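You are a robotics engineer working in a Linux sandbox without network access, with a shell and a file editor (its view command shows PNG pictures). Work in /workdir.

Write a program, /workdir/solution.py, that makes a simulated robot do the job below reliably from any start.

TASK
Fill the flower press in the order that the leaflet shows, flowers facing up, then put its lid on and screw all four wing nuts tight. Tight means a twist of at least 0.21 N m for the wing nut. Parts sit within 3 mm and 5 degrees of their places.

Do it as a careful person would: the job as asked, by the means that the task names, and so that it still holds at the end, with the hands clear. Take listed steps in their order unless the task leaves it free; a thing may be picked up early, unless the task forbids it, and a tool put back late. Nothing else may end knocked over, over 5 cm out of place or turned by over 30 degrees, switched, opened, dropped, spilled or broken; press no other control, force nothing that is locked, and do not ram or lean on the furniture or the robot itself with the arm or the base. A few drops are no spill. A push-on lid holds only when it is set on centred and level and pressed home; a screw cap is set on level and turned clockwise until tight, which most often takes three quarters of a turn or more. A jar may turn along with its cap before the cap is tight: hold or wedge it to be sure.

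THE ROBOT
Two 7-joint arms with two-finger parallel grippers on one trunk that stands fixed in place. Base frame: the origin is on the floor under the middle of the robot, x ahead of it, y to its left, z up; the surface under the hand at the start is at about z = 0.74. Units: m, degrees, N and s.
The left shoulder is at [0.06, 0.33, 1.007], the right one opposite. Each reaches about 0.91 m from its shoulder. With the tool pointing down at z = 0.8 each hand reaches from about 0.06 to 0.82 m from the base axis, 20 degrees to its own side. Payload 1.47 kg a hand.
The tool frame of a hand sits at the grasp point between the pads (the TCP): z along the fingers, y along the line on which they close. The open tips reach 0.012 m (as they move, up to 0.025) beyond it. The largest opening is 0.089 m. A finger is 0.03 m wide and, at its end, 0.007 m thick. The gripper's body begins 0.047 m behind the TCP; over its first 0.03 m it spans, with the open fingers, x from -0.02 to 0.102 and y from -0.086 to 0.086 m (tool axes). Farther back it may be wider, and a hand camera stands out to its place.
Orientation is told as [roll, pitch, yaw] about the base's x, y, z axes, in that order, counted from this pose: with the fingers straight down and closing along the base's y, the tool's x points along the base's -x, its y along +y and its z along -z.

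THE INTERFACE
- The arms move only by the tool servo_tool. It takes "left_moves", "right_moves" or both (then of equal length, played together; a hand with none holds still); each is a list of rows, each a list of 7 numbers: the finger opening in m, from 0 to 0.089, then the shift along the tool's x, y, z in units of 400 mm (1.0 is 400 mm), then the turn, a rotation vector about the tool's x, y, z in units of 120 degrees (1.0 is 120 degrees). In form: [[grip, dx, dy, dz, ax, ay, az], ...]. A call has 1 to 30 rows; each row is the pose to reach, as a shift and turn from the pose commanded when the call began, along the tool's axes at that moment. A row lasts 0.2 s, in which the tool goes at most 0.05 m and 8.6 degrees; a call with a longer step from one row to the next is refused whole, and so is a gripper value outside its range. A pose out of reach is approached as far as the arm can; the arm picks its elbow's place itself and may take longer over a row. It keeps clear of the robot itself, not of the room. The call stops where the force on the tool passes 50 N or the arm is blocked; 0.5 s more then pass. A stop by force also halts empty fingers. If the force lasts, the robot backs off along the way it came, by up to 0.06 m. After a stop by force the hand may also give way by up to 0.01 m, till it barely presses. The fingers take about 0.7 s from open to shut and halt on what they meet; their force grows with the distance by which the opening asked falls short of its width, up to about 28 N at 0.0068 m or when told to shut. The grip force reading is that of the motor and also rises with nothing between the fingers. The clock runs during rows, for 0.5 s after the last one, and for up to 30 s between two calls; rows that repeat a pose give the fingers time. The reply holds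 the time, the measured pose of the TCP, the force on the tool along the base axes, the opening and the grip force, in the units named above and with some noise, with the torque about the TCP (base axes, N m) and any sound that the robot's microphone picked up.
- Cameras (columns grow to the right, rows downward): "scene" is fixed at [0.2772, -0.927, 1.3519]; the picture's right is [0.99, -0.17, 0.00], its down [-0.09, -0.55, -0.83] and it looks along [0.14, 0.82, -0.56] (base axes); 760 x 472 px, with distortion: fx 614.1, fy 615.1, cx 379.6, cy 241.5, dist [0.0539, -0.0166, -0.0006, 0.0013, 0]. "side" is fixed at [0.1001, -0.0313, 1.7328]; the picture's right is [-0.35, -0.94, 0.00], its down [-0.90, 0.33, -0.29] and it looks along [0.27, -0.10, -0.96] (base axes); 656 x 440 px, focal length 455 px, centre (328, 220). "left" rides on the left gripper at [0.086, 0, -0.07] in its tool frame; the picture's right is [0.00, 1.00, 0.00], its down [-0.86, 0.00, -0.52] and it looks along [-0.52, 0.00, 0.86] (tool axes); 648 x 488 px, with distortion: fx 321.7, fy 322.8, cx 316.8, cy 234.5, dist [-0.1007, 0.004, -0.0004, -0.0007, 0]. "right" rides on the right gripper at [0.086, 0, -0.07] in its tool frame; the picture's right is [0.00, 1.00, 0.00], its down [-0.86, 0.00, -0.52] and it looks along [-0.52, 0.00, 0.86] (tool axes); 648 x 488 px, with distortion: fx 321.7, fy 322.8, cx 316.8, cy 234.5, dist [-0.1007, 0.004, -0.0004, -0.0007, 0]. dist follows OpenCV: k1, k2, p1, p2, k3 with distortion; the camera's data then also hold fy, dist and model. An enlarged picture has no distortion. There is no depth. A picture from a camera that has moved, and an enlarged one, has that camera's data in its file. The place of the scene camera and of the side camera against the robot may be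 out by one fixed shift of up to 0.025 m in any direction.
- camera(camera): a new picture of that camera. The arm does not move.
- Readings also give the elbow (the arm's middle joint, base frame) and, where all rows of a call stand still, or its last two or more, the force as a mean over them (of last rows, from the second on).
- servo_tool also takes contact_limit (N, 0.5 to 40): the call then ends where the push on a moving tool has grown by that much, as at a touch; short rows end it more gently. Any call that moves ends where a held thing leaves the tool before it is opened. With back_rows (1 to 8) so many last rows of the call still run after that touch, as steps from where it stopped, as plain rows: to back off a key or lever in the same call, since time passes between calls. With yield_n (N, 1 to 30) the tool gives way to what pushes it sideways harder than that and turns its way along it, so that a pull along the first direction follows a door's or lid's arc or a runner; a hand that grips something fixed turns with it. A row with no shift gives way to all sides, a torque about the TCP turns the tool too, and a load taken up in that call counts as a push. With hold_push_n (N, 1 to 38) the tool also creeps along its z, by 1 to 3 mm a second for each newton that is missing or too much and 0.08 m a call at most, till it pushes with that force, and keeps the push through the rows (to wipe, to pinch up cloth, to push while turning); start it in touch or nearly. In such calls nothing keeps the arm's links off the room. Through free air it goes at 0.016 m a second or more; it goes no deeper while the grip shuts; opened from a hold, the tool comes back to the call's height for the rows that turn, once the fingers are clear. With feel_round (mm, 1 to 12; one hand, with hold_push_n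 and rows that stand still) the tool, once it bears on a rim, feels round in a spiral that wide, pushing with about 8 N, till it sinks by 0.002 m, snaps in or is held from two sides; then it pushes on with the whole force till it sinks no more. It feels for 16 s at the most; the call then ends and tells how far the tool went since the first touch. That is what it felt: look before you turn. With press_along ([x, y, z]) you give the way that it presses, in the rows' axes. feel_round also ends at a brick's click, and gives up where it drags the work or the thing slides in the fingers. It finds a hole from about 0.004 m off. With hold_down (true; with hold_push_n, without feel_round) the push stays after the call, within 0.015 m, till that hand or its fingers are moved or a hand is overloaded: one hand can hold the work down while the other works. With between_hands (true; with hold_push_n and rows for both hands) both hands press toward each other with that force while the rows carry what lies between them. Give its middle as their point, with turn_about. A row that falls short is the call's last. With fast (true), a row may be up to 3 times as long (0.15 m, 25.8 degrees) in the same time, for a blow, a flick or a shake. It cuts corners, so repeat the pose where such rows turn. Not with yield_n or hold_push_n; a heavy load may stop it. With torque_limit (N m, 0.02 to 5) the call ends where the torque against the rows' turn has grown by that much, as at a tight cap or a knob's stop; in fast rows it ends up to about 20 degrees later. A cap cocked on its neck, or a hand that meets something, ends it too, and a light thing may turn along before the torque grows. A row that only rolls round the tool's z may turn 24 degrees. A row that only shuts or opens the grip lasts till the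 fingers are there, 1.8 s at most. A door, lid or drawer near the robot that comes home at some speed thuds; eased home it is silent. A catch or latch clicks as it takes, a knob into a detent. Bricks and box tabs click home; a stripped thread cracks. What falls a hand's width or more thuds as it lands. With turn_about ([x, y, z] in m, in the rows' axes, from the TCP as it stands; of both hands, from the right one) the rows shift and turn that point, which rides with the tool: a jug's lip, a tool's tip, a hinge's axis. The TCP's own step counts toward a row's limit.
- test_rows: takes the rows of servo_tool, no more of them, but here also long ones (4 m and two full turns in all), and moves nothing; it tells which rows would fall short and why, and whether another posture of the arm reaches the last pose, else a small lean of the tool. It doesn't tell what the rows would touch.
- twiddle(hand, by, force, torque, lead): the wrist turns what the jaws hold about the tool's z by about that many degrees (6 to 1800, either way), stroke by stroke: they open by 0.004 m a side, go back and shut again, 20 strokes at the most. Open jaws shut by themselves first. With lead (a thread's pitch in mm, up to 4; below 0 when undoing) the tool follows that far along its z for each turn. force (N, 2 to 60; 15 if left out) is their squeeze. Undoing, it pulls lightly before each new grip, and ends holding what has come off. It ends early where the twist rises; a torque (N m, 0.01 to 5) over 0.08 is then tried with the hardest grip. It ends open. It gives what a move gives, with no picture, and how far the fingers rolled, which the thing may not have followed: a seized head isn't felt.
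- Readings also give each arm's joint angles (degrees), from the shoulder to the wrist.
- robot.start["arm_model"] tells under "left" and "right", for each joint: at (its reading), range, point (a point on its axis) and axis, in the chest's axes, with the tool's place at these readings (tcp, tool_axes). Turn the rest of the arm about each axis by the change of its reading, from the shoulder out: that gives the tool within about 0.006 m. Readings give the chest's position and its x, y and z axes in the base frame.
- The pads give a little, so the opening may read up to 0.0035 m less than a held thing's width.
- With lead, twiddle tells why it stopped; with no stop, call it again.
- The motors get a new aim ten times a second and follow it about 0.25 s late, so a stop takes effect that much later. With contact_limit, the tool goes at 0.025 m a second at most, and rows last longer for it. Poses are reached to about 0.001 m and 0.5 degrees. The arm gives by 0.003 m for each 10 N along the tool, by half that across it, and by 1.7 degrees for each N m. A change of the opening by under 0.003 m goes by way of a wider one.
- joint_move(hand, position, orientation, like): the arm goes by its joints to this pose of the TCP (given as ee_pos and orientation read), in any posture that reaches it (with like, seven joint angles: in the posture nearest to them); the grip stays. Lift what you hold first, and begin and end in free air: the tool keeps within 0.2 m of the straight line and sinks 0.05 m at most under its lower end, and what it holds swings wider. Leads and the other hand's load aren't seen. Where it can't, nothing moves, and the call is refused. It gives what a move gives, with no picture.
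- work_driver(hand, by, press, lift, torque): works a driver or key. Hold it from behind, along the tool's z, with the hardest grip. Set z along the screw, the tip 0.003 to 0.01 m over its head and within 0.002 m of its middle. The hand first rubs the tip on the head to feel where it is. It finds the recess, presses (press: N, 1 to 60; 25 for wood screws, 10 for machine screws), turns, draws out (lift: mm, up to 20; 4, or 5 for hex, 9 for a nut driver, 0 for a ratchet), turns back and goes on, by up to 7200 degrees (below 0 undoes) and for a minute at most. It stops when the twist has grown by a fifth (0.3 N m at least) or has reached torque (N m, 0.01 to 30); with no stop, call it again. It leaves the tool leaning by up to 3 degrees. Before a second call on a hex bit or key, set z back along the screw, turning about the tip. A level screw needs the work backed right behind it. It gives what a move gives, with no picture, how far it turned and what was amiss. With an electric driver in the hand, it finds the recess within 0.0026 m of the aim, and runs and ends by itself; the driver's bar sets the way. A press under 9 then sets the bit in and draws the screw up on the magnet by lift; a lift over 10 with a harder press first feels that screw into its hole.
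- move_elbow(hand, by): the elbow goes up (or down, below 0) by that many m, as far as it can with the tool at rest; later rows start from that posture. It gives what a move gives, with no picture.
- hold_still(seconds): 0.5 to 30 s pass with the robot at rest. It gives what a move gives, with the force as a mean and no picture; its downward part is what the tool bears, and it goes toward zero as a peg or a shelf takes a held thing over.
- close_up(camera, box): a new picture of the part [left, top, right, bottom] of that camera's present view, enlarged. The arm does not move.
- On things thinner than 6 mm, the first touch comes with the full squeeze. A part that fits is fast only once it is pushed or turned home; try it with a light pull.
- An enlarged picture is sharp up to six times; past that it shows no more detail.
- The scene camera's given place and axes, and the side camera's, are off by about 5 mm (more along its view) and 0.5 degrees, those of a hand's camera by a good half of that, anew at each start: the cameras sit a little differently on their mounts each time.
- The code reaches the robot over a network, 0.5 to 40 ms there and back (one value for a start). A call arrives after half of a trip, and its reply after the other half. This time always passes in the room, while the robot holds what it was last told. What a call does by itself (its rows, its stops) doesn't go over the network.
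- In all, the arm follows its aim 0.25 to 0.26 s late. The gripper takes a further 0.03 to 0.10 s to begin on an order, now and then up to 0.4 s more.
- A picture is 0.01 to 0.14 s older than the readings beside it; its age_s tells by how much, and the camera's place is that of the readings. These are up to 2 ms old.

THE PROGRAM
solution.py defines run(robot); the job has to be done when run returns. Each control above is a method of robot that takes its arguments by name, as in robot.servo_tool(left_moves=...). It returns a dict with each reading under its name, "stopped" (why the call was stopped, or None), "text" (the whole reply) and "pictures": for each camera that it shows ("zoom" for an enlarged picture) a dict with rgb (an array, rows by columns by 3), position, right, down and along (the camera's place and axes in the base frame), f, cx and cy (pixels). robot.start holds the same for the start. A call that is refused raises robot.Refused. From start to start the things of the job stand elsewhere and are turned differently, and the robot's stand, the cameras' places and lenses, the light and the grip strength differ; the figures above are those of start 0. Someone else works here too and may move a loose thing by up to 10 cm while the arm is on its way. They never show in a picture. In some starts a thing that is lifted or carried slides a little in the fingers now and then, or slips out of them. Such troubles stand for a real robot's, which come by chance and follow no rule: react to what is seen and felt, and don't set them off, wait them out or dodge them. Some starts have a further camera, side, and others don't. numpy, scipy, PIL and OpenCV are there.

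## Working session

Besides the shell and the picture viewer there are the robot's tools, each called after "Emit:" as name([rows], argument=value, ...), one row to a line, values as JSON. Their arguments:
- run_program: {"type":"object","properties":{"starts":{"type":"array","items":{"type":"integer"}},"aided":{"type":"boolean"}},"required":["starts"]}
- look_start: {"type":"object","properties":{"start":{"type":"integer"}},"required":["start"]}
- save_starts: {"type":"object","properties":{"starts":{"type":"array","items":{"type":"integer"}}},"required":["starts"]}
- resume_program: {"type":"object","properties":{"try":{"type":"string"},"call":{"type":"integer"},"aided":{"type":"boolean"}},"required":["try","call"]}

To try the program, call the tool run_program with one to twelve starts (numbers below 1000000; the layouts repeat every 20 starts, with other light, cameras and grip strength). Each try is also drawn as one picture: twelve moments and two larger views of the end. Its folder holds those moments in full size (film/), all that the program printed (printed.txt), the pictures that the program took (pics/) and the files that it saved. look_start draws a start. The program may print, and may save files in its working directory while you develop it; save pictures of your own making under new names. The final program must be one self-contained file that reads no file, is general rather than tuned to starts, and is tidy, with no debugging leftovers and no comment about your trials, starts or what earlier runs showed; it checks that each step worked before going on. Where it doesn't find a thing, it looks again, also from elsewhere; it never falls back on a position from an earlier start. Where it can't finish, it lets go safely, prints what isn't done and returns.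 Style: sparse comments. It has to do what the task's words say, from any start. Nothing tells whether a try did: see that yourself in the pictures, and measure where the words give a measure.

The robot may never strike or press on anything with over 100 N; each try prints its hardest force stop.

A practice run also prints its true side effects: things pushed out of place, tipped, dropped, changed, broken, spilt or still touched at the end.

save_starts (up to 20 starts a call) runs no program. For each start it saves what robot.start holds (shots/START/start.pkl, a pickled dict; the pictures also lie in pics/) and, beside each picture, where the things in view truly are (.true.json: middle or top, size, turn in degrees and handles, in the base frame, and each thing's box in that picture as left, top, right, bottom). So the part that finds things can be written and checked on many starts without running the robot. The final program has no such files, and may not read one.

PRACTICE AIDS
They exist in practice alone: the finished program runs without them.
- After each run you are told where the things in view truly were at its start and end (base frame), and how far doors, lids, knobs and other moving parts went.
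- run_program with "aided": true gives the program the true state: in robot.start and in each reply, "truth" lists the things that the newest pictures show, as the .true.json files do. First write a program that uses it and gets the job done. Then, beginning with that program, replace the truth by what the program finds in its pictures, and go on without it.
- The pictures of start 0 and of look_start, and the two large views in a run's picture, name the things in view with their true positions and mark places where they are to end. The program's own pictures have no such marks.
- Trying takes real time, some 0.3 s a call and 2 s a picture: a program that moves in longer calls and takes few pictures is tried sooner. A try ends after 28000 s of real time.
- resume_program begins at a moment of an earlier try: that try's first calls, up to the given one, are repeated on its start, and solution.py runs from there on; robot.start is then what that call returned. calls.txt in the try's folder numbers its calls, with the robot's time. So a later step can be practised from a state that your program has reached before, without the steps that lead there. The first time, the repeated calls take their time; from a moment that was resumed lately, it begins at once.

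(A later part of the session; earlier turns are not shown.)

```bash
cd /workdir; ls; wc -l src/*.py solution.py; cat src/a_core.py
```

```text
build.sh
cal.pkl
cal2.pkl
dev
ds.py
ed.py
lg.py
log.txt
m.py
meas.py
mkcal.py
mock.py
mockall.sh
mont.py
pics
runs
shots
show.py
solution.py
src
start0
summ.py
summ2.py
t1.py
t2.py
t3.py
tb.py
tb2.py
tb3.py
tb4.py
tb5.py
tdbg.py
tdbg2.py
tdbg3.py
tl.py
tn.py
tn2.py
tn3.py
tn4.py
tv.py
tv1.py
tv2.py
tv3.py
tv4.py
v
   312 src/a_core.py
   326 src/b_vision.py
   571 src/c_job.py
  1318 solution.py
  2527 total
"""Fill a flower press as its leaflet shows, put its lid on and tighten the four wing nuts."""
import itertools

import cv2
import numpy as np
from scipy import ndimage
from scipy.optimize import least_squares, minimize
from scipy.spatial import KDTree
from scipy.spatial.transform import Rotation

X, Y, Z = np.eye(3)
DOWN = np.diag([-1.0, 1.0, -1.0])

# The robot
OPEN = 0.089
TIP, FINGER = 0.0242, 0.0067
WRIST = 0.247
REACH = 0.695
HIGH = 1.02
LENS = np.array([0.086, 0.0, -0.07])
SIGHT = np.array([-0.342, 0.0, 0.940])

# The kit
TABLE = 0.74
BOARD = 0.008
PLATE, PLATE_HALF = 0.009, 0.066
BOLT_AT, BOLT_HEIGHT = 0.053, 0.031
SHEET_HALF, CHAMFER = 0.06, 0.02
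CARD, BLOTTER = 0.003, 0.002
PITCH, TORQUE = 0.001, 0.32
CORNERS = (-1, -1), (1, 1), (1, -1), (-1, 1)


class Trouble(Exception):
    """A step did not work."""


def vec(*values):
    return np.array(values, float)


def unit(v):
    return v / np.linalg.norm(v)


def rot(axis, degrees):
    return Rotation.from_rotvec(np.radians(degrees) * unit(axis)).as_matrix()


def turn_of(R):
    return np.degrees(Rotation.from_matrix(R).as_rotvec())


def heading(v):
    return np.degrees(np.arctan2(v[1], v[0]))


def wrap(angle, period=360):
    return (angle + period / 2) % period - period / 2


def swing(a, b):
    """The least rotation that takes direction a to direction b."""
    axis = np.cross(a, b)
    if np.linalg.norm(axis) < 1e-9:
        return np.eye(3)
    return rot(axis, np.degrees(np.arctan2(np.linalg.norm(axis), a @ b)))


def down(yaw):
    return rot(Z, yaw) @ DOWN


class Pose:
    def __init__(self, p=(0, 0, 0), R=np.eye(3)):
        self.p, self.R = np.array(p, float), np.array(R, float)

    def __matmul__(self, other):
        if isinstance(other, Pose):
            return Pose(self @ other.p, self.R @ other.R)
        return other @ self.R.T + self.p

    def __add__(self, shift):
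        return Pose(self.p + shift, self.R)

    def inverse(self):
        return Pose(-self.R.T @ self.p, self.R.T)

    def slid(self, x, y, degrees=0.0, z=0.0):
        """The pose after a shift along its own axes and a turn about its own z."""
        return self @ Pose((x, y, z), rot(Z, degrees))

    @property
    def yaw(self):
        return heading(self.R[:, 0])


class View:
    """A picture with the pose of its camera."""

    def __init__(self, picture, correction=Pose(), balance=1.0):
        self.rgb = cv2.GaussianBlur((picture["rgb"] * balance).astype(np.float32), (0, 0), 0.7)
        axes = np.array([picture["right"], picture["down"], picture["along"]]).T
        self.given = Pose(picture["position"], Rotation.from_matrix(axes).as_matrix())
        self.camera = self.given @ correction
        self.focal = vec(picture["f"], picture.get("fy", picture["f"]))
        self.centre = vec(picture["cx"], picture["cy"])
        self.dist = picture.get("dist", np.zeros(5))

    def project(self, points, camera=None):
        local = (camera or self.camera).inverse() @ points
        x, y = np.moveaxis(local[..., :2] / np.maximum(local[..., 2:], 1e-3), -1, 0)
        k1, k2, p1, p2, k3 = self.dist
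        r2 = np.minimum(x * x + y * y, 2.5)
        k = 1 + r2 * (k1 + r2 * (k2 + r2 * k3))
        bent = [x * k + 2 * p1 * x * y + p2 * (r2 + 2 * x * x), y * k + p1 * (r2 + 2 * y * y) + 2 * p2 * x * y]
        return np.stack(bent, -1) * self.focal + self.centre

    def sample(self, pixels):
        """Colours at these pixels, NaN outside the picture."""
        return cv2.remap(self.rgb, pixels.astype(np.float32), None, cv2.INTER_LINEAR, borderValue=(np.nan,) * 3)

    def flat(self, plane, half, step):
        """The picture redrawn on a plane (rows along its x, columns along its y), with the points drawn."""
        a, b = (np.arange(-h, h + step / 2, step) for h in half)
        points = plane @ np.stack(np.meshgrid(a, b, [0.0], indexing="ij"), -1)[:, :, 0]
        return self.sample(self.project(points)), points


class Arm:
    def __init__(self, robot, name):
        self.robot, self.name = robot, name
        self.side = 1 if name == "left" else -1
        self.shoulder = np.array(robot.start["chest position"]) + vec(0.06, 0.33 * self.side, 0)
        self.correction, self.balance, self.bias, self.base = Pose(), 1.0, np.zeros(3), None
        self.read(robot.start)
        self.aim, self.opening = self.pose, OPEN

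    def read(self, reply):
        R = Rotation.from_euler("xyz", reply[self.name + "_orientation"], degrees=True).as_matrix()
        self.pose = Pose(reply[self.name + "_ee_pos"] + self.bias, R @ DOWN)
        self.width = reply[self.name + "_width"]
        self.force = np.array(reply[self.name + "_ft_force"])
        self.moment = np.array(reply[self.name + "_moment"])
        self.last_joint = reply[self.name + "_joint angles"][-1]
        self.stopped = reply["stopped"]

    def stretch(self, pose):
        return np.linalg.norm(pose @ (-WRIST * Z) - self.shoulder)

    def twist(self, pose, last_joint=0.0):
        """The yaw of a tool pose, counted so that the last joint stands nearest to this angle."""
        yaw = heading((swing(pose.R[:, 2], -Z) @ pose.R @ DOWN)[:, 0])
        middle = heading(pose @ (-WRIST * Z) - self.shoulder) + (180 + last_joint) * self.side
        return middle + wrap(yaw - middle)

    def reaches(self, pose):
        wrist = pose @ (-WRIST * Z) - self.shoulder
        last_joint = self.twist(pose) - heading(wrist) - 180 * self.side
        clear = wrist[0] > 0.13 and min(np.hypot(wrist[0], wrist[1] + y) for y in (0, 0.66 * self.side)) > 0.2
        return self.stretch(pose) < REACH and clear and abs(last_joint) < 165

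    def within_reach(self, pose):
        """The pose, drawn toward the shoulder as far as need be."""
        return pose + max(0, self.stretch(pose) - REACH) * unit(self.shoulder - pose @ (-WRIST * Z))

    def arrived(self, distance, degrees):
        error = self.aim.inverse() @ self.pose
        return np.linalg.norm(error.p) < distance and np.linalg.norm(turn_of(error.R)) < degrees

    def wait(self, seconds):
        self.read(self.robot.hold_still(seconds=seconds))

    def play(self, steps, **limits):
        """Run through (pose, opening) steps; False if a call was stopped."""
        while steps:
            back, rows, last = self.aim.inverse(), [], np.zeros(3)
            for pose, opening in steps[:30]:
                step = back @ pose
                turn = turn_of(step.R)
                if np.linalg.norm(turn - last) > 90:
                    turn -= 360 * unit(turn)
                rows.append([float(v) for v in (opening, *step.p / 0.4, *turn / 120)])
                last = turn
            (self.aim, self.opening), steps = steps[len(rows) - 1], steps[len(rows):]
            self.read(self.robot.servo_tool(**{self.name + "_moves": rows}, **limits))
            if not self.stopped and not self.arrived(0.003, 2):
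                self.wait(1.5)
            if self.stopped or not self.arrived(0.012, 4):
                self.aim = self.pose
                return False
            # Rows count from the commanded pose, which is only known through the measured one.
            error, trust = self.aim.inverse() @ self.pose, 0.2 if self.arrived(0.0025, 2) else 0.9
            self.aim = self.aim @ Pose(trust * error.p, Rotation.from_rotvec(0.6 * turn_of(error.R), True).as_matrix())
        return True

    @staticmethod
    def line(start, goal, turn, step):
        def between(k):
            z = unit(start.R[:, 2] * (1 - k) + goal.R[:, 2] * k)
            return Pose(start.p + (goal.p - start.p) * k, swing(-Z, z) @ down(turn[0] + (turn[1] - turn[0]) * k))

        count = max(1, int(np.ceil(np.linalg.norm(goal.p - start.p) / step)))
        while True:
            poses = [between(k) for k in np.linspace(0, 1, count + 1)]
            largest = max(np.linalg.norm(turn_of(a.R.T @ b.R)) for a, b in zip(poses, poses[1:]))
            if largest < 8.4:
                return poses[1:]
            count = max(count + 1, int(count * largest / 8.4))

    def attempt(self, *goals, opening=None, step=0.048, rest=0, **limits):
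        opening = self.opening if opening is None else opening
        poses, yaw = [self.aim], self.twist(self.aim, self.last_joint)
        for goal in goals:
            turn = self.twist(goal) - yaw
            turn = wrap(turn) if abs(wrap(turn)) < 6 else turn
            poses += self.line(poses[-1], goal, (yaw, yaw + turn), step)
            yaw += turn
        return self.play([(pose, opening) for pose in poses[1:] + poses[-1:] * rest], **limits)

    def move(self, *goals, **options):
        if not self.attempt(*goals, **options):
            raise Trouble(f"the {self.name} arm did not get through: {self.stopped or 'out of reach'}")

    def settle(self, goal, within=0.0007, tries=5, **options):
        """Go to a pose and aim anew until the hand is measured to be there."""
        self.move(goal, rest=1, **options)
        for _ in range(tries):
            miss = self.pose.p - goal.p
            if np.linalg.norm(miss * (1, 1, 0.6)) < within:
                break
            again = Pose(self.aim.p - 0.5 * miss, goal.R)
            self.move(again + 0.002 * Z, again, rest=1)

    def touch(self, depth, force=3, step=0.001):
        """Go down until something is met; False if nothing is."""
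        self.attempt(self.aim + -depth * Z, step=step, contact_limit=force)
        return bool(self.stopped)

    def press(self, force, steps=None, **limits):
        """Push lightly along the tool, standing still or through these steps."""
        self.play(steps or [(self.aim, self.opening)] * 6, hold_push_n=force, **limits)
        self.aim = self.pose

    def grip(self, opening):
        self.play([(self.aim, opening)])

    def check_grip(self, least, most):
        if not least < self.width < most:
            self.grip(min(most + 0.02, OPEN))
            raise Trouble(f"the {self.name} hand does not hold what it should")

    def travel(self, goal, height, **options):
        """Go to a pose by a way that keeps the TCP at this height or above."""
        legs = [p + (height - p.p[2]) * Z for p in (self.aim, goal) if p.p[2] < height - 0.005]
        self.move(*legs, goal, **options)

    def viewpoint(self, target, eye, roll=None):
        """The tool pose that has the camera at eye, or as near as the arm reaches, looking at target.

        At roll 0 the camera is on the shoulder's side of the hand, at 180 on the far side."""
        while True:
            out = (eye - self.shoulder) * vec(1, 1, 0)
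            turned = np.interp(np.linalg.norm(out), (0.3, 0.55), (60, 170)) if roll is None else roll
            R = down(heading(out) + self.side * turned)
            R = swing(R @ SIGHT, unit(target - eye)) @ R
            pose = Pose(eye - R @ LENS, R)
            if self.stretch(pose) < REACH:
                return pose
            eye = eye - 0.01 * unit(out)

    def picture(self, target=None, radius=None):
        """The whole view, or an enlarged one of the ball of this radius round the target."""
        if radius is None:
            reply = self.robot.camera(camera=self.name)
            self.lens = View(reply["pictures"][self.name])
            self.lens.camera = self.pose.inverse() @ self.lens.camera
            return View(reply["pictures"][self.name], self.correction, self.balance)
        local = self.pose.inverse() @ target
        size = vec(*self.lens.rgb.shape[1::-1])
        half = np.minimum(self.lens.focal[0] * radius / np.linalg.norm(local - LENS) * vec(4 / 3, 1), size / 2 - 2)
        middle = np.clip(self.lens.project(local), half + 1, size - half - 1)
        box = [int(v) for v in (*(middle - half), *(middle + half))]
        reply = self.robot.close_up(camera=self.name, box=box)
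        return View(reply["pictures"]["zoom"], self.correction, self.balance)

    def wake(self):
        """Take the hand to a known posture, and match its readings to the place given for its camera."""
        self.park()
        self.wait(0.5)
        self.bias = self.bias + self.picture().given.p - self.pose @ LENS

    def look(self, target, eye, radius=None, roll=None, height=0.93):
        self.travel(self.viewpoint(target, eye, roll), height, opening=OPEN, rest=2)
        return self.picture(target, radius)

    def fly(self, goal, posture):
        """Go through free air to a pose, by the joints if possible, so that the arm unwinds."""
        self.travel(Pose(self.aim.p * (1, 1, 0) + max(self.aim.p[2], HIGH) * Z, self.aim.R), HIGH)
        angles = Rotation.from_matrix(goal.R @ DOWN).as_euler("xyz", degrees=True)
        try:
            self.read(self.robot.joint_move(hand=self.name, position=goal.p.tolist(), orientation=angles.tolist(),
                                            like=list(posture)))
            self.aim = goal if not self.stopped else self.pose
        except self.robot.Refused:
            self.move(goal)

    def park(self):
        place = Pose(self.shoulder + vec(0.34, 0.18 * self.side, 0.06), down(150 * self.side))
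        if np.linalg.norm(self.aim.p - place.p) > 0.01:
            self.travel(Pose(place.p, swing(self.aim.R[:, 2], -Z) @ self.aim.R), 0.98)
            self.fly(place, (-28, 0, 0, 110, 0, 70, -58))
```

```bash
cd /workdir; cat src/c_job.py | head -520
```

```text
def hand_points(opening):
    """Points on the outside of a gripper, in its tool frame."""
    w = opening / 2
    layers = [(-0.015, 0.015, w, TIP), (-0.015, 0.015, w + FINGER, TIP), (-0.015, 0.015, w + 0.0135, 0.0145),
              (-0.015, 0.015, w + 0.018, -0.01), (-0.02, 0.02, 0.053 + 0.75 * w, -0.039), (-0.042, 0.042, 0.052, -0.06),
              (-0.04, 0.112, 0.03, -0.07), (-0.063, 0.112, 0.035, -0.09), (-0.06, 0.06, 0.06, -WRIST)]
    return np.array([(x, side * y, z) for back, front, y, z in layers for x in np.linspace(back, front, 7)
                     for side in (1, -1)])


def pinched(tool, thing, axis):
    """The pose of a thing in the hand, once the fingers have centred it and turned this axis of it to theirs."""
    held = tool.inverse() @ thing
    across = held.R @ axis
    return Pose(held.p * (1, 0, 1), swing(across, np.sign(across[1]) * Y) @ held.R)


def pinched_nut(tool, nut):
    return pinched(tool, nut, Y if tilt(nut) < 45 else X)


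def leaning(tool, toward, degrees):
    """A tool pose tipped about its finger tips, so that the wrist moves this way."""
    R = rot(np.cross(Z, toward), degrees) @ tool.R
    return Pose(tool @ (TIP * Z) - TIP * R[:, 2], R)


def tilt(pose):
    return np.degrees(np.arccos(np.clip(pose.R[2, 2], -1, 1)))


class Job:
    def __init__(self, robot):
        self.robot = robot
        self.arms = self.right, self.left = Arm(robot, "right"), Arm(robot, "left")
        self.base = None
        self.stack = 0.0
        self.fetcher = {"card": self.left}
        self.holders, self.spots, self.tried = [], [], []
        self.clutter = self.obstacles = None
        self.survey_offsets = itertools.cycle((0.02, 0.1, -0.04))
        self.grips, self.twists = {}, {}

    def other(self, arm):
        return self.left if arm is self.right else self.right

    def nearest(self, point):
        return min(self.arms, key=lambda arm: np.linalg.norm(point - arm.shoulder))

    def use(self, arm):
        self.other(arm).park()
        return arm

    def let_go(self):
        """Set down what the hands hold, and lift them clear."""
        for arm in self.arms:
            if arm.opening == 0 and arm.width > 0.001:
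                arm.touch(0.3, 3, 0.005)
                arm.grip(min(arm.width + 0.015, OPEN))
            if arm.aim.p[2] < 0.88:
                arm.attempt(Pose(arm.aim.p * (1, 1, 0) + 0.9 * Z, arm.aim.R), step=0.02)

    def retry(self, step, *arguments, tries=3):
        for left in reversed(range(tries)):
            try:
                return step(*arguments)
            except Trouble:
                if not left:
                    raise
                self.let_go()

    def find_press(self):
        for arm in self.arms:
            arm.wake()
        for arm, x, y in (self.right, 0.33, -0.15), (self.right, 0.45, -0.05), (self.left, 0.38, 0.15):
            self.base = find_base(self.use(arm).look(vec(x + 0.17, y, TABLE), vec(x, y, 1.19), roll=30))
            if self.base:
                return
        raise Trouble("the press was not found")

    def gauge(self, arm):
        """Calibrate a hand's camera on the base of the press, whose height is found by touch."""
        self.use(arm)
        centre, s = self.base.p, arm.side
        eyes = (-0.17, 0.03 * s, 0.27), (-0.02, 0.12 * s, 0.29), (0, 0, 0.26), (-0.03, -0.08 * s, 0.34)
        views = [arm.look(centre, centre + eye, 0.1, roll) for eye, roll in zip(eyes, (30, 110, 190, 260))]
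        base = calibrate(views, self.base, 5)[1]
        above = Pose(base @ vec(-0.03, 0.03 * s, TIP + 0.008), down(180))
        if arm.reaches(above + 0.05 * Z):
            arm.travel(above, 0.9, opening=0)
            if not arm.touch(0.018):
                raise Trouble("the base of the press was not felt")
            base.p[2] = arm.pose.p[2] - TIP
            arm.move(arm.aim + 0.1 * Z)
        else:
            base.p[2] = centre[2]
        arm.correction, arm.base = calibrate(views, base, 0.2)
        arm.balance, self.base = colour_balance(views, arm.base), arm.base

    def read_order(self):
        arm, centre = self.use(self.right), self.base.p
        for eye in (-0.08, 0, 0.36), (-0.05, -0.08, 0.32), (-0.14, 0.06, 0.4):
            order = read_leaflet(arm.look(centre + (0.29, 0, 0.12), centre + eye, roll=30), arm.base)
            if order:
                return [kind for flower in order for kind in ("card", flower)]
        raise Trouble("the leaflet could not be read")

    def overhead(self, arm):
        """A picture of the press from straight above, by which its place is brought up to date."""
        view = self.use(arm).look(arm.base.p, arm.base.p + 0.27 * Z, 0.1)
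        base, agreed = locate(view, arm.base, BOLT_TIPS, 0.004, 2.5, 0.0004)
        if agreed > 0.5:
            shift = arm.base.inverse() @ base
            for each in self.arms:
                each.base = each.base @ shift
        return view

    # The sheets

    def find_sheet(self, kind, count):
        """The arm on whose side this kind of sheet stands, and the pose of the farthest of them."""
        first = self.fetcher.get(kind, self.right)
        for arm in first, self.other(first):
            area, sheets = self.use(arm).base.slid(0, 0.26 * arm.side, z=-PLATE), []
            for eye in (-0.22, 0, 0.37), (-0.17, 0.06 * arm.side, 0.37), (-0.26, -0.04 * arm.side, 0.35):
                view = arm.look(area @ vec(-0.04, 0, 0.06), area @ vec(*eye), 0.19, roll=45)
                found = [pose for name, pose in find_sheets(view, area, (0.16, 0.15, 0)) if name == kind]
                sheets = max(sheets, found, key=len)
                if len(sheets) >= count:
                    break
            if sheets:
                self.fetcher[kind] = arm
                return arm, max(sheets, key=lambda pose: pose.p[0])
        raise Trouble(f"no {kind} stands in a holder")

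    def tilted_place(self, arm, thickness):
        """The line on which a sheet's far edge is set down, and the sheet's pose as it gets there."""
        hinge = arm.base.slid(0, -arm.side * (SHEET_HALF - 0.002), z=self.stack)
        return hinge, hinge @ Pose(R=rot(X, 25 * arm.side)) @ Pose((0, arm.side * SHEET_HALF, thickness / 2))

    def sheet_grip(self, arm, sheet):
        """A tool pose at the outer edge of a standing sheet, such that the press is in reach too."""
        def grip(slant, lower):
            R = rot(Z, -s * slant) @ np.array([X, s * Z, -s * Y]).T
            return Pose(vec(-lower, s * (SHEET_HALF - 0.012), 0) - TIP * R[:, 2], R)

        s, place = arm.side, self.tilted_place(arm, 0)[1]
        ways = [(22, 0), (26, 0), (26, 0.01), (30, 0.01), (30, 0.02), (34, 0.02)]
        if arm.base.p[1] * s <= 0:
            ways = [(8, 0), (14, 0), (14, 0.01)] + ways
        return sheet @ min((grip(*way) for way in ways),
                           key=lambda grip: max(REACH, arm.stretch(sheet @ grip), arm.stretch(place @ grip)))

    def take_sheet(self, kind, count):
        """Pinch a standing sheet and lift it; the arm, and the sheet's pose in the hand."""
        arm, sheet = self.find_sheet(kind, count)
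        grasp = self.sheet_grip(arm, sheet)
        arm.fly(arm.within_reach(Pose(grasp.p * (1, 1, 0) + HIGH * Z, grasp.R)), (-35, 20, 10, 115, 50, 100, -142))
        arm.move(Pose(grasp.p * (1, 1, 0) + (sheet.p[2] + 0.085) * Z, grasp.R), opening=0.026)
        arm.move(grasp, step=0.005, rest=1, contact_limit=6)
        arm.grip(0)
        arm.check_grip(0.0005, 0.005)
        held = pinched(arm.pose, sheet, Z)
        self.holders.append(sheet.p[:2])
        arm.move(arm.aim + 0.03 * Z, step=0.01)
        arm.move(arm.aim + 0.12 * Z)
        return arm, held

    def see_in_hand(self, arm, held, thickness):
        watcher = self.other(arm)
        frame = watcher.base @ arm.base.inverse() @ arm.pose
        face = (frame @ held).slid(0, 0, z=thickness / 2)
        for eye in (-0.05, -0.14 * arm.side, 0.25), (-0.12, -0.1 * arm.side, 0.24):
            view = watcher.look(face.p, face.p + eye, 0.11, roll=60)
            seen, agreed = locate(view, scan(view, face, SHEET, (0.03, 0.02, 24), 0.002, any_edge)[0][1], SHEET, 0.003, 3)
            if agreed > 0.6:
                return frame.inverse() @ seen.slid(0, 0, z=-thickness / 2)
        raise Trouble("the sheet is not seen in the hand")

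    def lay_sheet(self, arm, held, thickness):
        """Set the sheet's far edge down between the bolts, then lower the near edge on one finger."""
        s = arm.side
        hinge, tilted = self.tilted_place(arm, thickness)
        clear = s * 0.007 * Y
        hover = (tilted + clear + 0.04 * Z) @ held.inverse()
        arm.move(hover + 0.1 * Z, hover)
        tool = tilted @ self.see_in_hand(arm, held, thickness).inverse()
        arm.move(tool + clear + 0.04 * Z)
        arm.move(tool + clear + 0.005 * Z, step=0.005, contact_limit=4)
        arm.move(tool + 0.003 * Z, step=0.003)
        arm.move(tool, step=0.002)
        self.lower_edge(arm, hinge, thickness)
        arm.move(arm.aim + s * 0.01 * Y, step=0.002)
        arm.move(arm.aim + vec(0, s * 0.01, 0.03), step=0.015)
        arm.move(arm.aim + 0.12 * Z)

    def lower_edge(self, arm, hinge, thickness):
        s, start = arm.side, arm.aim.R
        pointing = hinge.R @ rot(X, 50 * s) @ (-s * Y)
        turn = turn_of(start.T @ np.array([hinge.R[:, 0], np.cross(pointing, hinge.R[:, 0]), pointing]).T)
        last = np.degrees(max(0.0097 - self.stack, 0.0037) / (2 * SHEET_HALF))
        lower, steps = -np.sign(start[2, 1]), []
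        along, reach, _ = rot(X, -25 * s) @ (hinge.inverse() @ (arm.aim @ (TIP * Z)))
        overlap = 2 * SHEET_HALF - s * reach
        for k in np.linspace(0, 1, 13)[1:]:
            R = start @ rot(turn, min(1, 1.5 * k) * np.linalg.norm(turn))
            edge = hinge @ (rot(X, s * (25 + (last - 25) * k)) @ vec(along, 2 * s * SHEET_HALF, 0))
            opening = thickness + (0.018 - thickness) * min(1, 2 * k)
            tip = edge + unit(R[:, 2] * (0, 1, 1)) * (overlap + (0.003 - overlap) * k)
            steps.append((Pose(tip - R @ vec(0, lower * opening / 2, TIP), R), opening))
        arm.play(steps)

    def see_top(self, arm, kind):
        """The pose of the top sheet against its place."""
        view = self.overhead(arm)
        place = arm.base.slid(0, 0, z=self.stack)
        sheet, agreed = locate(view, place, SHEET, 0.006, 6, 0.0005)
        if agreed < 0.35 or kind_of(view, sheet) != kind:
            raise Trouble(f"the {kind} does not lie face up in the press")
        off = place.inverse() @ sheet
        if np.linalg.norm(off.p) > 0.0033 or abs(off.yaw) > 5:
            raise Trouble(f"the {kind} lies off its place")
        return off

    def add_sheet(self, kind, count):
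        thickness = CARD if kind == "card" else BLOTTER
        arm, held = self.retry(self.take_sheet, kind, count)
        self.lay_sheet(arm, held, thickness)
        self.stack += thickness
        self.see_top(self.other(arm), kind)

    # The lid

    def overviews(self, back):
        for arm, y in (self.left, 0.28), (self.driver, 0), (self.right, -0.28):
            area = arm.base.slid(-0.025, y)
            yield arm, area, self.use(arm).look(area.p, area @ vec(-back, 0, 0.4))

    def find_lid(self):
        for back in 0.02, 0.12:
            for arm, area, view in self.overviews(back):
                lid = find_lid(view, area, (0.22, 0.26), arm.base)
                if lid:
                    return lid
        raise Trouble("the lid was not found")

    def lid_plan(self, lid):
        """An arm, and a pose of its hand on the lid that reaches both the lid and the press."""
        for lean, arm, flip in itertools.product((0, 8, -8, 15, -15, 22, -22), self.arms, (90, -90)):
            grip = leaning(Pose((0, 0, TIP + 0.003 + 0.015 * np.sin(np.radians(abs(lean)))), down(flip)), Y, lean)
            for place in (arm.base.slid(0, 0, turn, self.stack + PLATE) for turn in (0, 180)):
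                if arm.reaches((lid + 0.05 * Z) @ grip) and arm.reaches((place + 0.04 * Z) @ grip):
                    return arm, grip, place
        raise Trouble("the lid is out of reach")

    def take_lid(self):
        rough = self.find_lid()
        arm = self.use(self.lid_plan(rough)[0])
        area = Pose(vec(*rough.p[:2], arm.base.p[2]), arm.base.R)
        lid = find_lid(arm.look(area.p, area.p + 0.27 * Z, 0.11), area, (0.02, 0.02), arm.base)
        if not lid:
            raise Trouble("the lid is no longer where it was")
        arm, grip, place = self.lid_plan(lid)
        self.use(arm).travel(lid @ grip + 0.035 * Z, 0.93, opening=0.045)
        arm.move(lid @ grip, step=0.005, rest=1, contact_limit=6)
        arm.grip(0)
        arm.check_grip(0.013, 0.02)
        held = pinched(arm.pose, lid, X)
        arm.move(arm.aim + 0.02 * Z, step=0.008)
        return arm, held, place

    def lower_lid(self, arm, held, place):
        for doubt in 0.0025, 0, 0:
            arm.travel((place + 0.035 * Z) @ held.inverse(), 0.85, rest=2)
            seen, agreed = follow_slide(arm.picture(), arm.pose, held, HELD_LID)
            if agreed > 0.45 and np.linalg.norm(seen.p - held.p) > doubt:
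                held = seen
            arm.settle((place + (BOLT_HEIGHT - self.stack + 0.003) * Z) @ held.inverse())
            arm.touch(BOLT_HEIGHT - self.stack + 0.006, 5, 0.002)
            if (arm.pose @ held).p[2] > place.p[2] + 0.003:
                arm.press(10, [(arm.aim, 0)] * 15)
            arm.check_grip(0.013, 0.02)
            if (arm.pose @ held).p[2] < place.p[2] + 0.003:
                return
        raise Trouble("the lid does not go over the bolts")

    def add_lid(self):
        self.overhead(self.driver)
        arm, held, place = self.retry(self.take_lid)
        self.lower_lid(arm, held, place)
        arm.grip(0.045)
        arm.move(arm.aim + 0.08 * Z)

    # The nuts

    def survey(self, back):
        """Note where nuts may be, the likeliest first, and all else that stands on the board."""
        found, clutter = [], []
        for _, area, view in self.overviews(back):
            spots, warm = brass_spots(view, area.slid(0, 0, z=-0.003), (0.172, 0.18))
            x, y, _ = (self.base.inverse() @ warm).T
            clutter.append(warm[(np.maximum(abs(x), abs(y)) > 0.08) & (x > -0.185), :2])
            for score, spot in spots:
                if np.abs(self.base.inverse() @ spot).max() < 0.07:
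                    spot = spot + (view.camera.p - spot) * 0.035 / (view.camera.p - spot)[2]
                found.append((score, spot))
        plain, doubtful, self.clutter = [], [], np.concatenate(clutter)
        for _, spot in sorted(found, key=lambda pair: -pair[0]):
            known = plain + doubtful + [grip.p for grip in self.grips.values()]
            if all(np.linalg.norm((spot - other)[:2]) > 0.018 for other in known):
                on_holder = (np.abs(self.holders - spot[:2]) < (0.013, 0.028)).all(1).any()
                (doubtful if on_holder or np.abs(self.base.inverse() @ spot).max() < 0.082 else plain).append(spot)
        self.spots = plain or doubtful[:6]

    def see_nut(self, arm, spot):
        above = self.use(arm).look(spot, spot + 0.26 * Z, 0.04)
        roomy = unit((arm.shoulder + vec(0.42, -0.08 * arm.side, 0) - spot) * (1, 1, 0))
        sides = [rot(Z, turn) @ roomy for turn in (0, 60, -60)]
        sides.sort(key=lambda side: np.abs(self.base.inverse() @ (spot + 0.035 * side))[:2].max() < PLATE_HALF)
        for side in sides[:2]:
            nut, match = fit_nut([above, arm.look(spot, spot + 0.22 * Z + 0.14 * side, 0.035)], spot)
            if not 0.4 < match < 0.65:
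                break
        if match < 0.65:
            raise Trouble("no nut is seen where one was expected")
        if tilt(nut) < 6:
            nut = Pose(nut @ NUT_MIDDLE - NUT_MIDDLE, rot(Z, nut.yaw))
        grounds = arm.base.p[2] + vec(-PLATE - BOARD, -PLATE, self.stack + PLATE)
        gap = min(grounds - (nut @ np.concatenate(NUT))[:, 2].min(), key=abs)
        return nut + gap * (abs(gap) < 0.003) * Z

    def fits(self, arm, tool, opening):
        """Whether the hand reaches this pose without touching anything."""
        if not (arm.reaches(tool) and arm.reaches(tool + 0.05 * Z)):
            return False
        points = tool @ hand_points(opening)
        x, y, z = (arm.base.inverse() @ points).T
        outer, inner = np.maximum(abs(x), abs(y)), np.minimum(abs(x), abs(y))
        heights = [((abs(x + 0.01) < 0.151) & (abs(y) < 0.401), -PLATE),
                   (self.obstacles.query(points[:, :2])[0] < 0.002, 0.008),
                   ((np.abs(points[:, None, :2] - self.holders) < (0.011, 0.025)).all(2).any(1), 0.004),
                   ((outer < 0.076) & (inner > 0.043), 0),
                   (outer < 0.0685, 0.026),
                   ((abs(x) < 0.011) & (abs(y) < 0.057), 0.042),
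                   (np.hypot(abs(x) - BOLT_AT, abs(y) - BOLT_AT) < 0.005, BOLT_HEIGHT + 0.002),
                   (x > 0.155, (x - 0.155) * 1.38 - PLATE - BOARD)]
        heights += [(np.linalg.norm((points - grip.p)[:, :2], axis=1) < 0.017, 0.045) for grip in self.grips.values()]
        return (z > -PLATE - BOARD).all() and not any((where & (z < height)).any() for where, height in heights)

    def free_spots(self, near):
        grid = self.base @ np.array([(x, y, -PLATE) for x in np.arange(-0.13, 0.1, 0.02) for y in np.arange(-0.36, 0.37, 0.02)])
        away = np.linalg.norm((grid - self.driver.shoulder)[:, :2], axis=1)
        free = (self.obstacles.query(grid[:, :2])[0] > 0.04) & (np.abs(self.base.inverse() @ grid).max(1) > 0.11)
        return sorted(grid[free & (away > 0.36) & (away < 0.62)], key=lambda spot: np.linalg.norm(spot - near))

    def driver_grips(self, nut):
        """Grips that bring a nut on: (tool pose, opening, attitude to put it down in, or None if it is ready)."""
        if tilt(nut) < 45:
            for off, flip in itertools.product((0, 10, -10), (0, 180)):
                yield nut @ Pose((0, 0, TIP + 0.0098), down(flip + off)), 0.011, None
            return
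        # A lying nut is pinched across its wing tips with the corners of the fingers, and tipped up in the air.
        level = Pose(nut @ WING_TIPS, rot(Z, heading(nut.R[:, 2])))
        wings = level.R[:, 0]
        if -0.3 < wings @ unit((self.driver.shoulder - nut.p) * (1, 1, 0)) < 0.5 and (nut.p + 0.22 * wings)[0] > 0.32:
            R = rot(Y, 55) @ DOWN
            attitude = rot(level.R[:, 1], -min(86, tilt(nut) - 10)) @ nut.R
            yield level @ Pose(-R @ vec(-0.013, 0, TIP - 0.002), R), 0.038, attitude

    def moving_grips(self, arm, nut):
        """Grips that only serve to take a nut to a better place."""
        if tilt(nut) > 45:
            level = Pose(nut @ WING_TIPS, rot(Z, heading(nut.R[:, 2])))
            for lean, shift, flip in itertools.product((0, 15, 25), (0, 0.01, -0.01), (0, 180)):
                tool = level @ Pose((shift, 0, TIP - 0.0025), down(flip))
                yield leaning(tool, level.R[:, 0] * np.sign(-shift or 1), lean), 0.038, nut.R
            return
        leans = [(arm.shoulder - nut.p, lean) for lean in (0, 4, 8, 14, 20, 26)]
        leans += [(nut.p - self.base.p, lean) for lean in (10, 20)]
        for (off, shift), (toward, lean), flip in itertools.product(
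                itertools.product((0, 10, -10, 30, -30), (0, 0.012, -0.012)), leans, (0, 180)):
            tool = nut @ Pose(R=down(flip + off)) @ Pose((shift, 0, -TIP - 0.0108))
            yield leaning(tool, toward, lean), 0.011 if abs(off) < 20 else 0.023, rot(Z, nut.yaw)

    def place_for(self, arm, held, opening, attitude, near):
        """Where to put a held nut down so that the driving hand can go on with it."""
        shape = np.concatenate([*NUT, held.inverse() @ hand_points(opening)]) @ attitude.T
        for spot, turn in itertools.product(self.free_spots(near), (0, 30, -30, 60, -60, 90, -90, 135, -135, 180)):
            place = Pose(spot - shape[:, 2].min() * Z, rot(Z, turn) @ attitude)
            settled = place if tilt(place) > 60 else Pose(spot, rot(Z, place.yaw))
            if (self.fits(arm, place @ held.inverse() + 0.001 * Z, opening)
                    and any(self.fits(self.driver, tool + 0.001 * Z, width) for tool, width, _ in self.driver_grips(settled))):
                return place
        return None

    def nut_plan(self, nut, seer):
        """An arm, its pose and opening at the nut, and where it puts the nut down (None: on a bolt)."""
        middle = nut @ NUT_MIDDLE
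        self.obstacles = KDTree(self.clutter[np.linalg.norm(self.clutter - middle[:2], axis=1) > 0.022])
        ways = [(seer, self.driver_grips(nut))] * (seer is self.driver)
        ways += [(arm, self.moving_grips(arm, nut)) for arm in (seer, self.other(seer))]
        for arm, grips in ways:
            for tool, opening, attitude in grips:
                tried = any(np.allclose(tool.R, other.R, atol=0.1) and np.allclose(tool.p, other.p, atol=0.005)
                            for other in self.tried)
                if not tried and self.fits(arm, tool + 0.0005 * Z, opening):
                    if attitude is None:
                        return arm, tool, opening, None
                    place = self.place_for(arm, pinched_nut(tool, nut), opening, attitude, middle)
                    if place:
                        return arm, tool, opening, place
        raise Trouble("a nut lies where no hand can take it")

    def pick_nut(self, arm, tool, opening, nut):
        self.tried.append(tool)
        self.use(arm).travel(tool + 0.02 * Z, 0.9, opening=opening)
        arm.move(tool + 0.003 * Z, step=0.005, contact_limit=6)
        arm.settle(tool, 0.0008, 3, step=0.003)
        if tilt(nut) > 105:
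            arm.touch(0.002, 1.5)
        arm.grip(0)
        arm.check_grip(*((0.001, 0.005) if tilt(nut) < 45 else (0.024, 0.033)))
        held = pinched_nut(arm.pose, nut)
        self.tried, self.clutter = [], self.obstacles.data
        arm.move(arm.aim + 0.02 * Z, step=0.008)
        return held

    def put_nut(self, arm, held, place, opening):
        arm.travel(place @ held.inverse() + 0.008 * Z, 0.85)
        arm.touch(0.012, 2)
        arm.grip(opening)
        arm.move(arm.aim + 0.03 * Z, step=0.008)
        self.spots.insert(0, place @ NUT_MIDDLE)

    def take_nut(self):
        """Bring a nut upright into the driving hand, by way of a free spot if need be; its pose in the hand and before."""
        if not self.spots:
            self.survey(next(self.survey_offsets))
        for _ in range(8):
            if not self.spots:
                break
            spot = self.spots.pop(0)
            seer = self.driver if self.driver.reaches(Pose(spot + 0.08 * Z, down(180))) else self.nearest(spot)
            nut = self.see_nut(seer, spot)
            arm, tool, opening, place = self.nut_plan(nut, seer)
            held = self.pick_nut(arm, tool, opening, nut)
            if place is None:
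                return held, nut
            self.put_nut(arm, held, place, opening)
        raise Trouble("no further nut could be taken")

    def roll(self, start, degrees, opening, rate=22.5):
        """Steps that turn the hand clockwise; a shut hand follows the thread."""
        lead = PITCH / 360 * (opening == 0)
        return [(start.slid(0, 0, turn, lead * turn), opening)
                for turn in np.linspace(0, degrees, int(np.ceil(abs(degrees) / rate)) + 1)[1:]]

    def start_nut(self, held, bolt):
        """Set the held nut on a bolt and turn it; whether the thread has drawn it down."""
        arm = self.driver
        R = down(heading(bolt - arm.shoulder) + 180 * arm.side + 140)
        above = Pose(bolt + 0.003 * Z - R @ held.p, R)
        arm.travel(above + 0.008 * Z, 0.85)
        for _ in range(2):
            arm.settle(above, 0.0006, step=0.004, contact_limit=6)
            if not arm.touch(0.007):
                return False
            arm.press(4)
            first = arm.pose.p[2]
            if (arm.pose @ held).p[2] < bolt[2] - 0.0008:
                break
        arm.press(4, self.roll(arm.aim, 280, 0, 14), torque_limit=0.15)
        arm.check_grip(0.001, 0.005)
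        return first - arm.pose.p[2] > 0.0003

    def visit(self, corner):
        """Bring the open fingers down beside the wings of a nut on its bolt."""
        arm = self.use(self.driver)
        grip = min((self.grips[corner].slid(0, 0, turn) for turn in (0, 180)),
                   key=lambda grip: abs(arm.twist(grip) - arm.twist(arm.aim, arm.last_joint)) + 360 * (not arm.reaches(grip)))
        arm.travel(grip + 0.008 * Z, grip.p[2] + 0.035, opening=0.03)
        arm.move(grip, step=0.004, contact_limit=6)

    def leave(self):
        self.driver.grip(0.03)
        self.driver.move(self.driver.aim + 0.035 * Z)

    def stroke(self, corner, degrees, torque, rate=22.5):
        """Turn a nut by this much at most, with a new grip if the wrist needs one; the turn made."""
        arm = self.driver
        grip, steps = Pose(self.grips[corner].p, arm.aim.R), []
        wound = -arm.side * arm.last_joint
        if wound > 10 and wound + degrees > 160:
            steps, wound = [(arm.aim, 0.038), (grip, 0.038)] + self.roll(grip, -180, 0.038), wound - 180
            grip = steps[-1][0]
        if steps or arm.opening:
            steps.append((grip, 0))
        steps += self.roll(grip, min(degrees, 168 - wound), 0, rate)
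        arm.play(steps + steps[-1:], torque_limit=torque)
        turned = (grip.yaw - arm.pose.yaw + 20) % 360 - 20
        self.grips[corner] = grip.slid(0, 0, turned, PITCH * turned / 360)
        arm.check_grip(0.001, 0.01)
        return turned

    def run_down(self, corner, degrees):
        """Spin a nut down its bolt by this much, or until it bears."""
        self.visit(corner)
        stops = 0
        while degrees > 10 and stops < 2:
            degrees -= self.stroke(corner, min(degrees, 180), 0.15)
            stops = stops + 1 if self.driver.stopped else 0
        self.leave()

    def firm_up(self, corner):
        """Turn a nut on in small steps until it resists twice running; whether it did so at once."""
        self.visit(corner)
        twists = []
        while len(twists) < 6 and not (len(twists) > 1 and min(twists[-2:]) > TORQUE):
```

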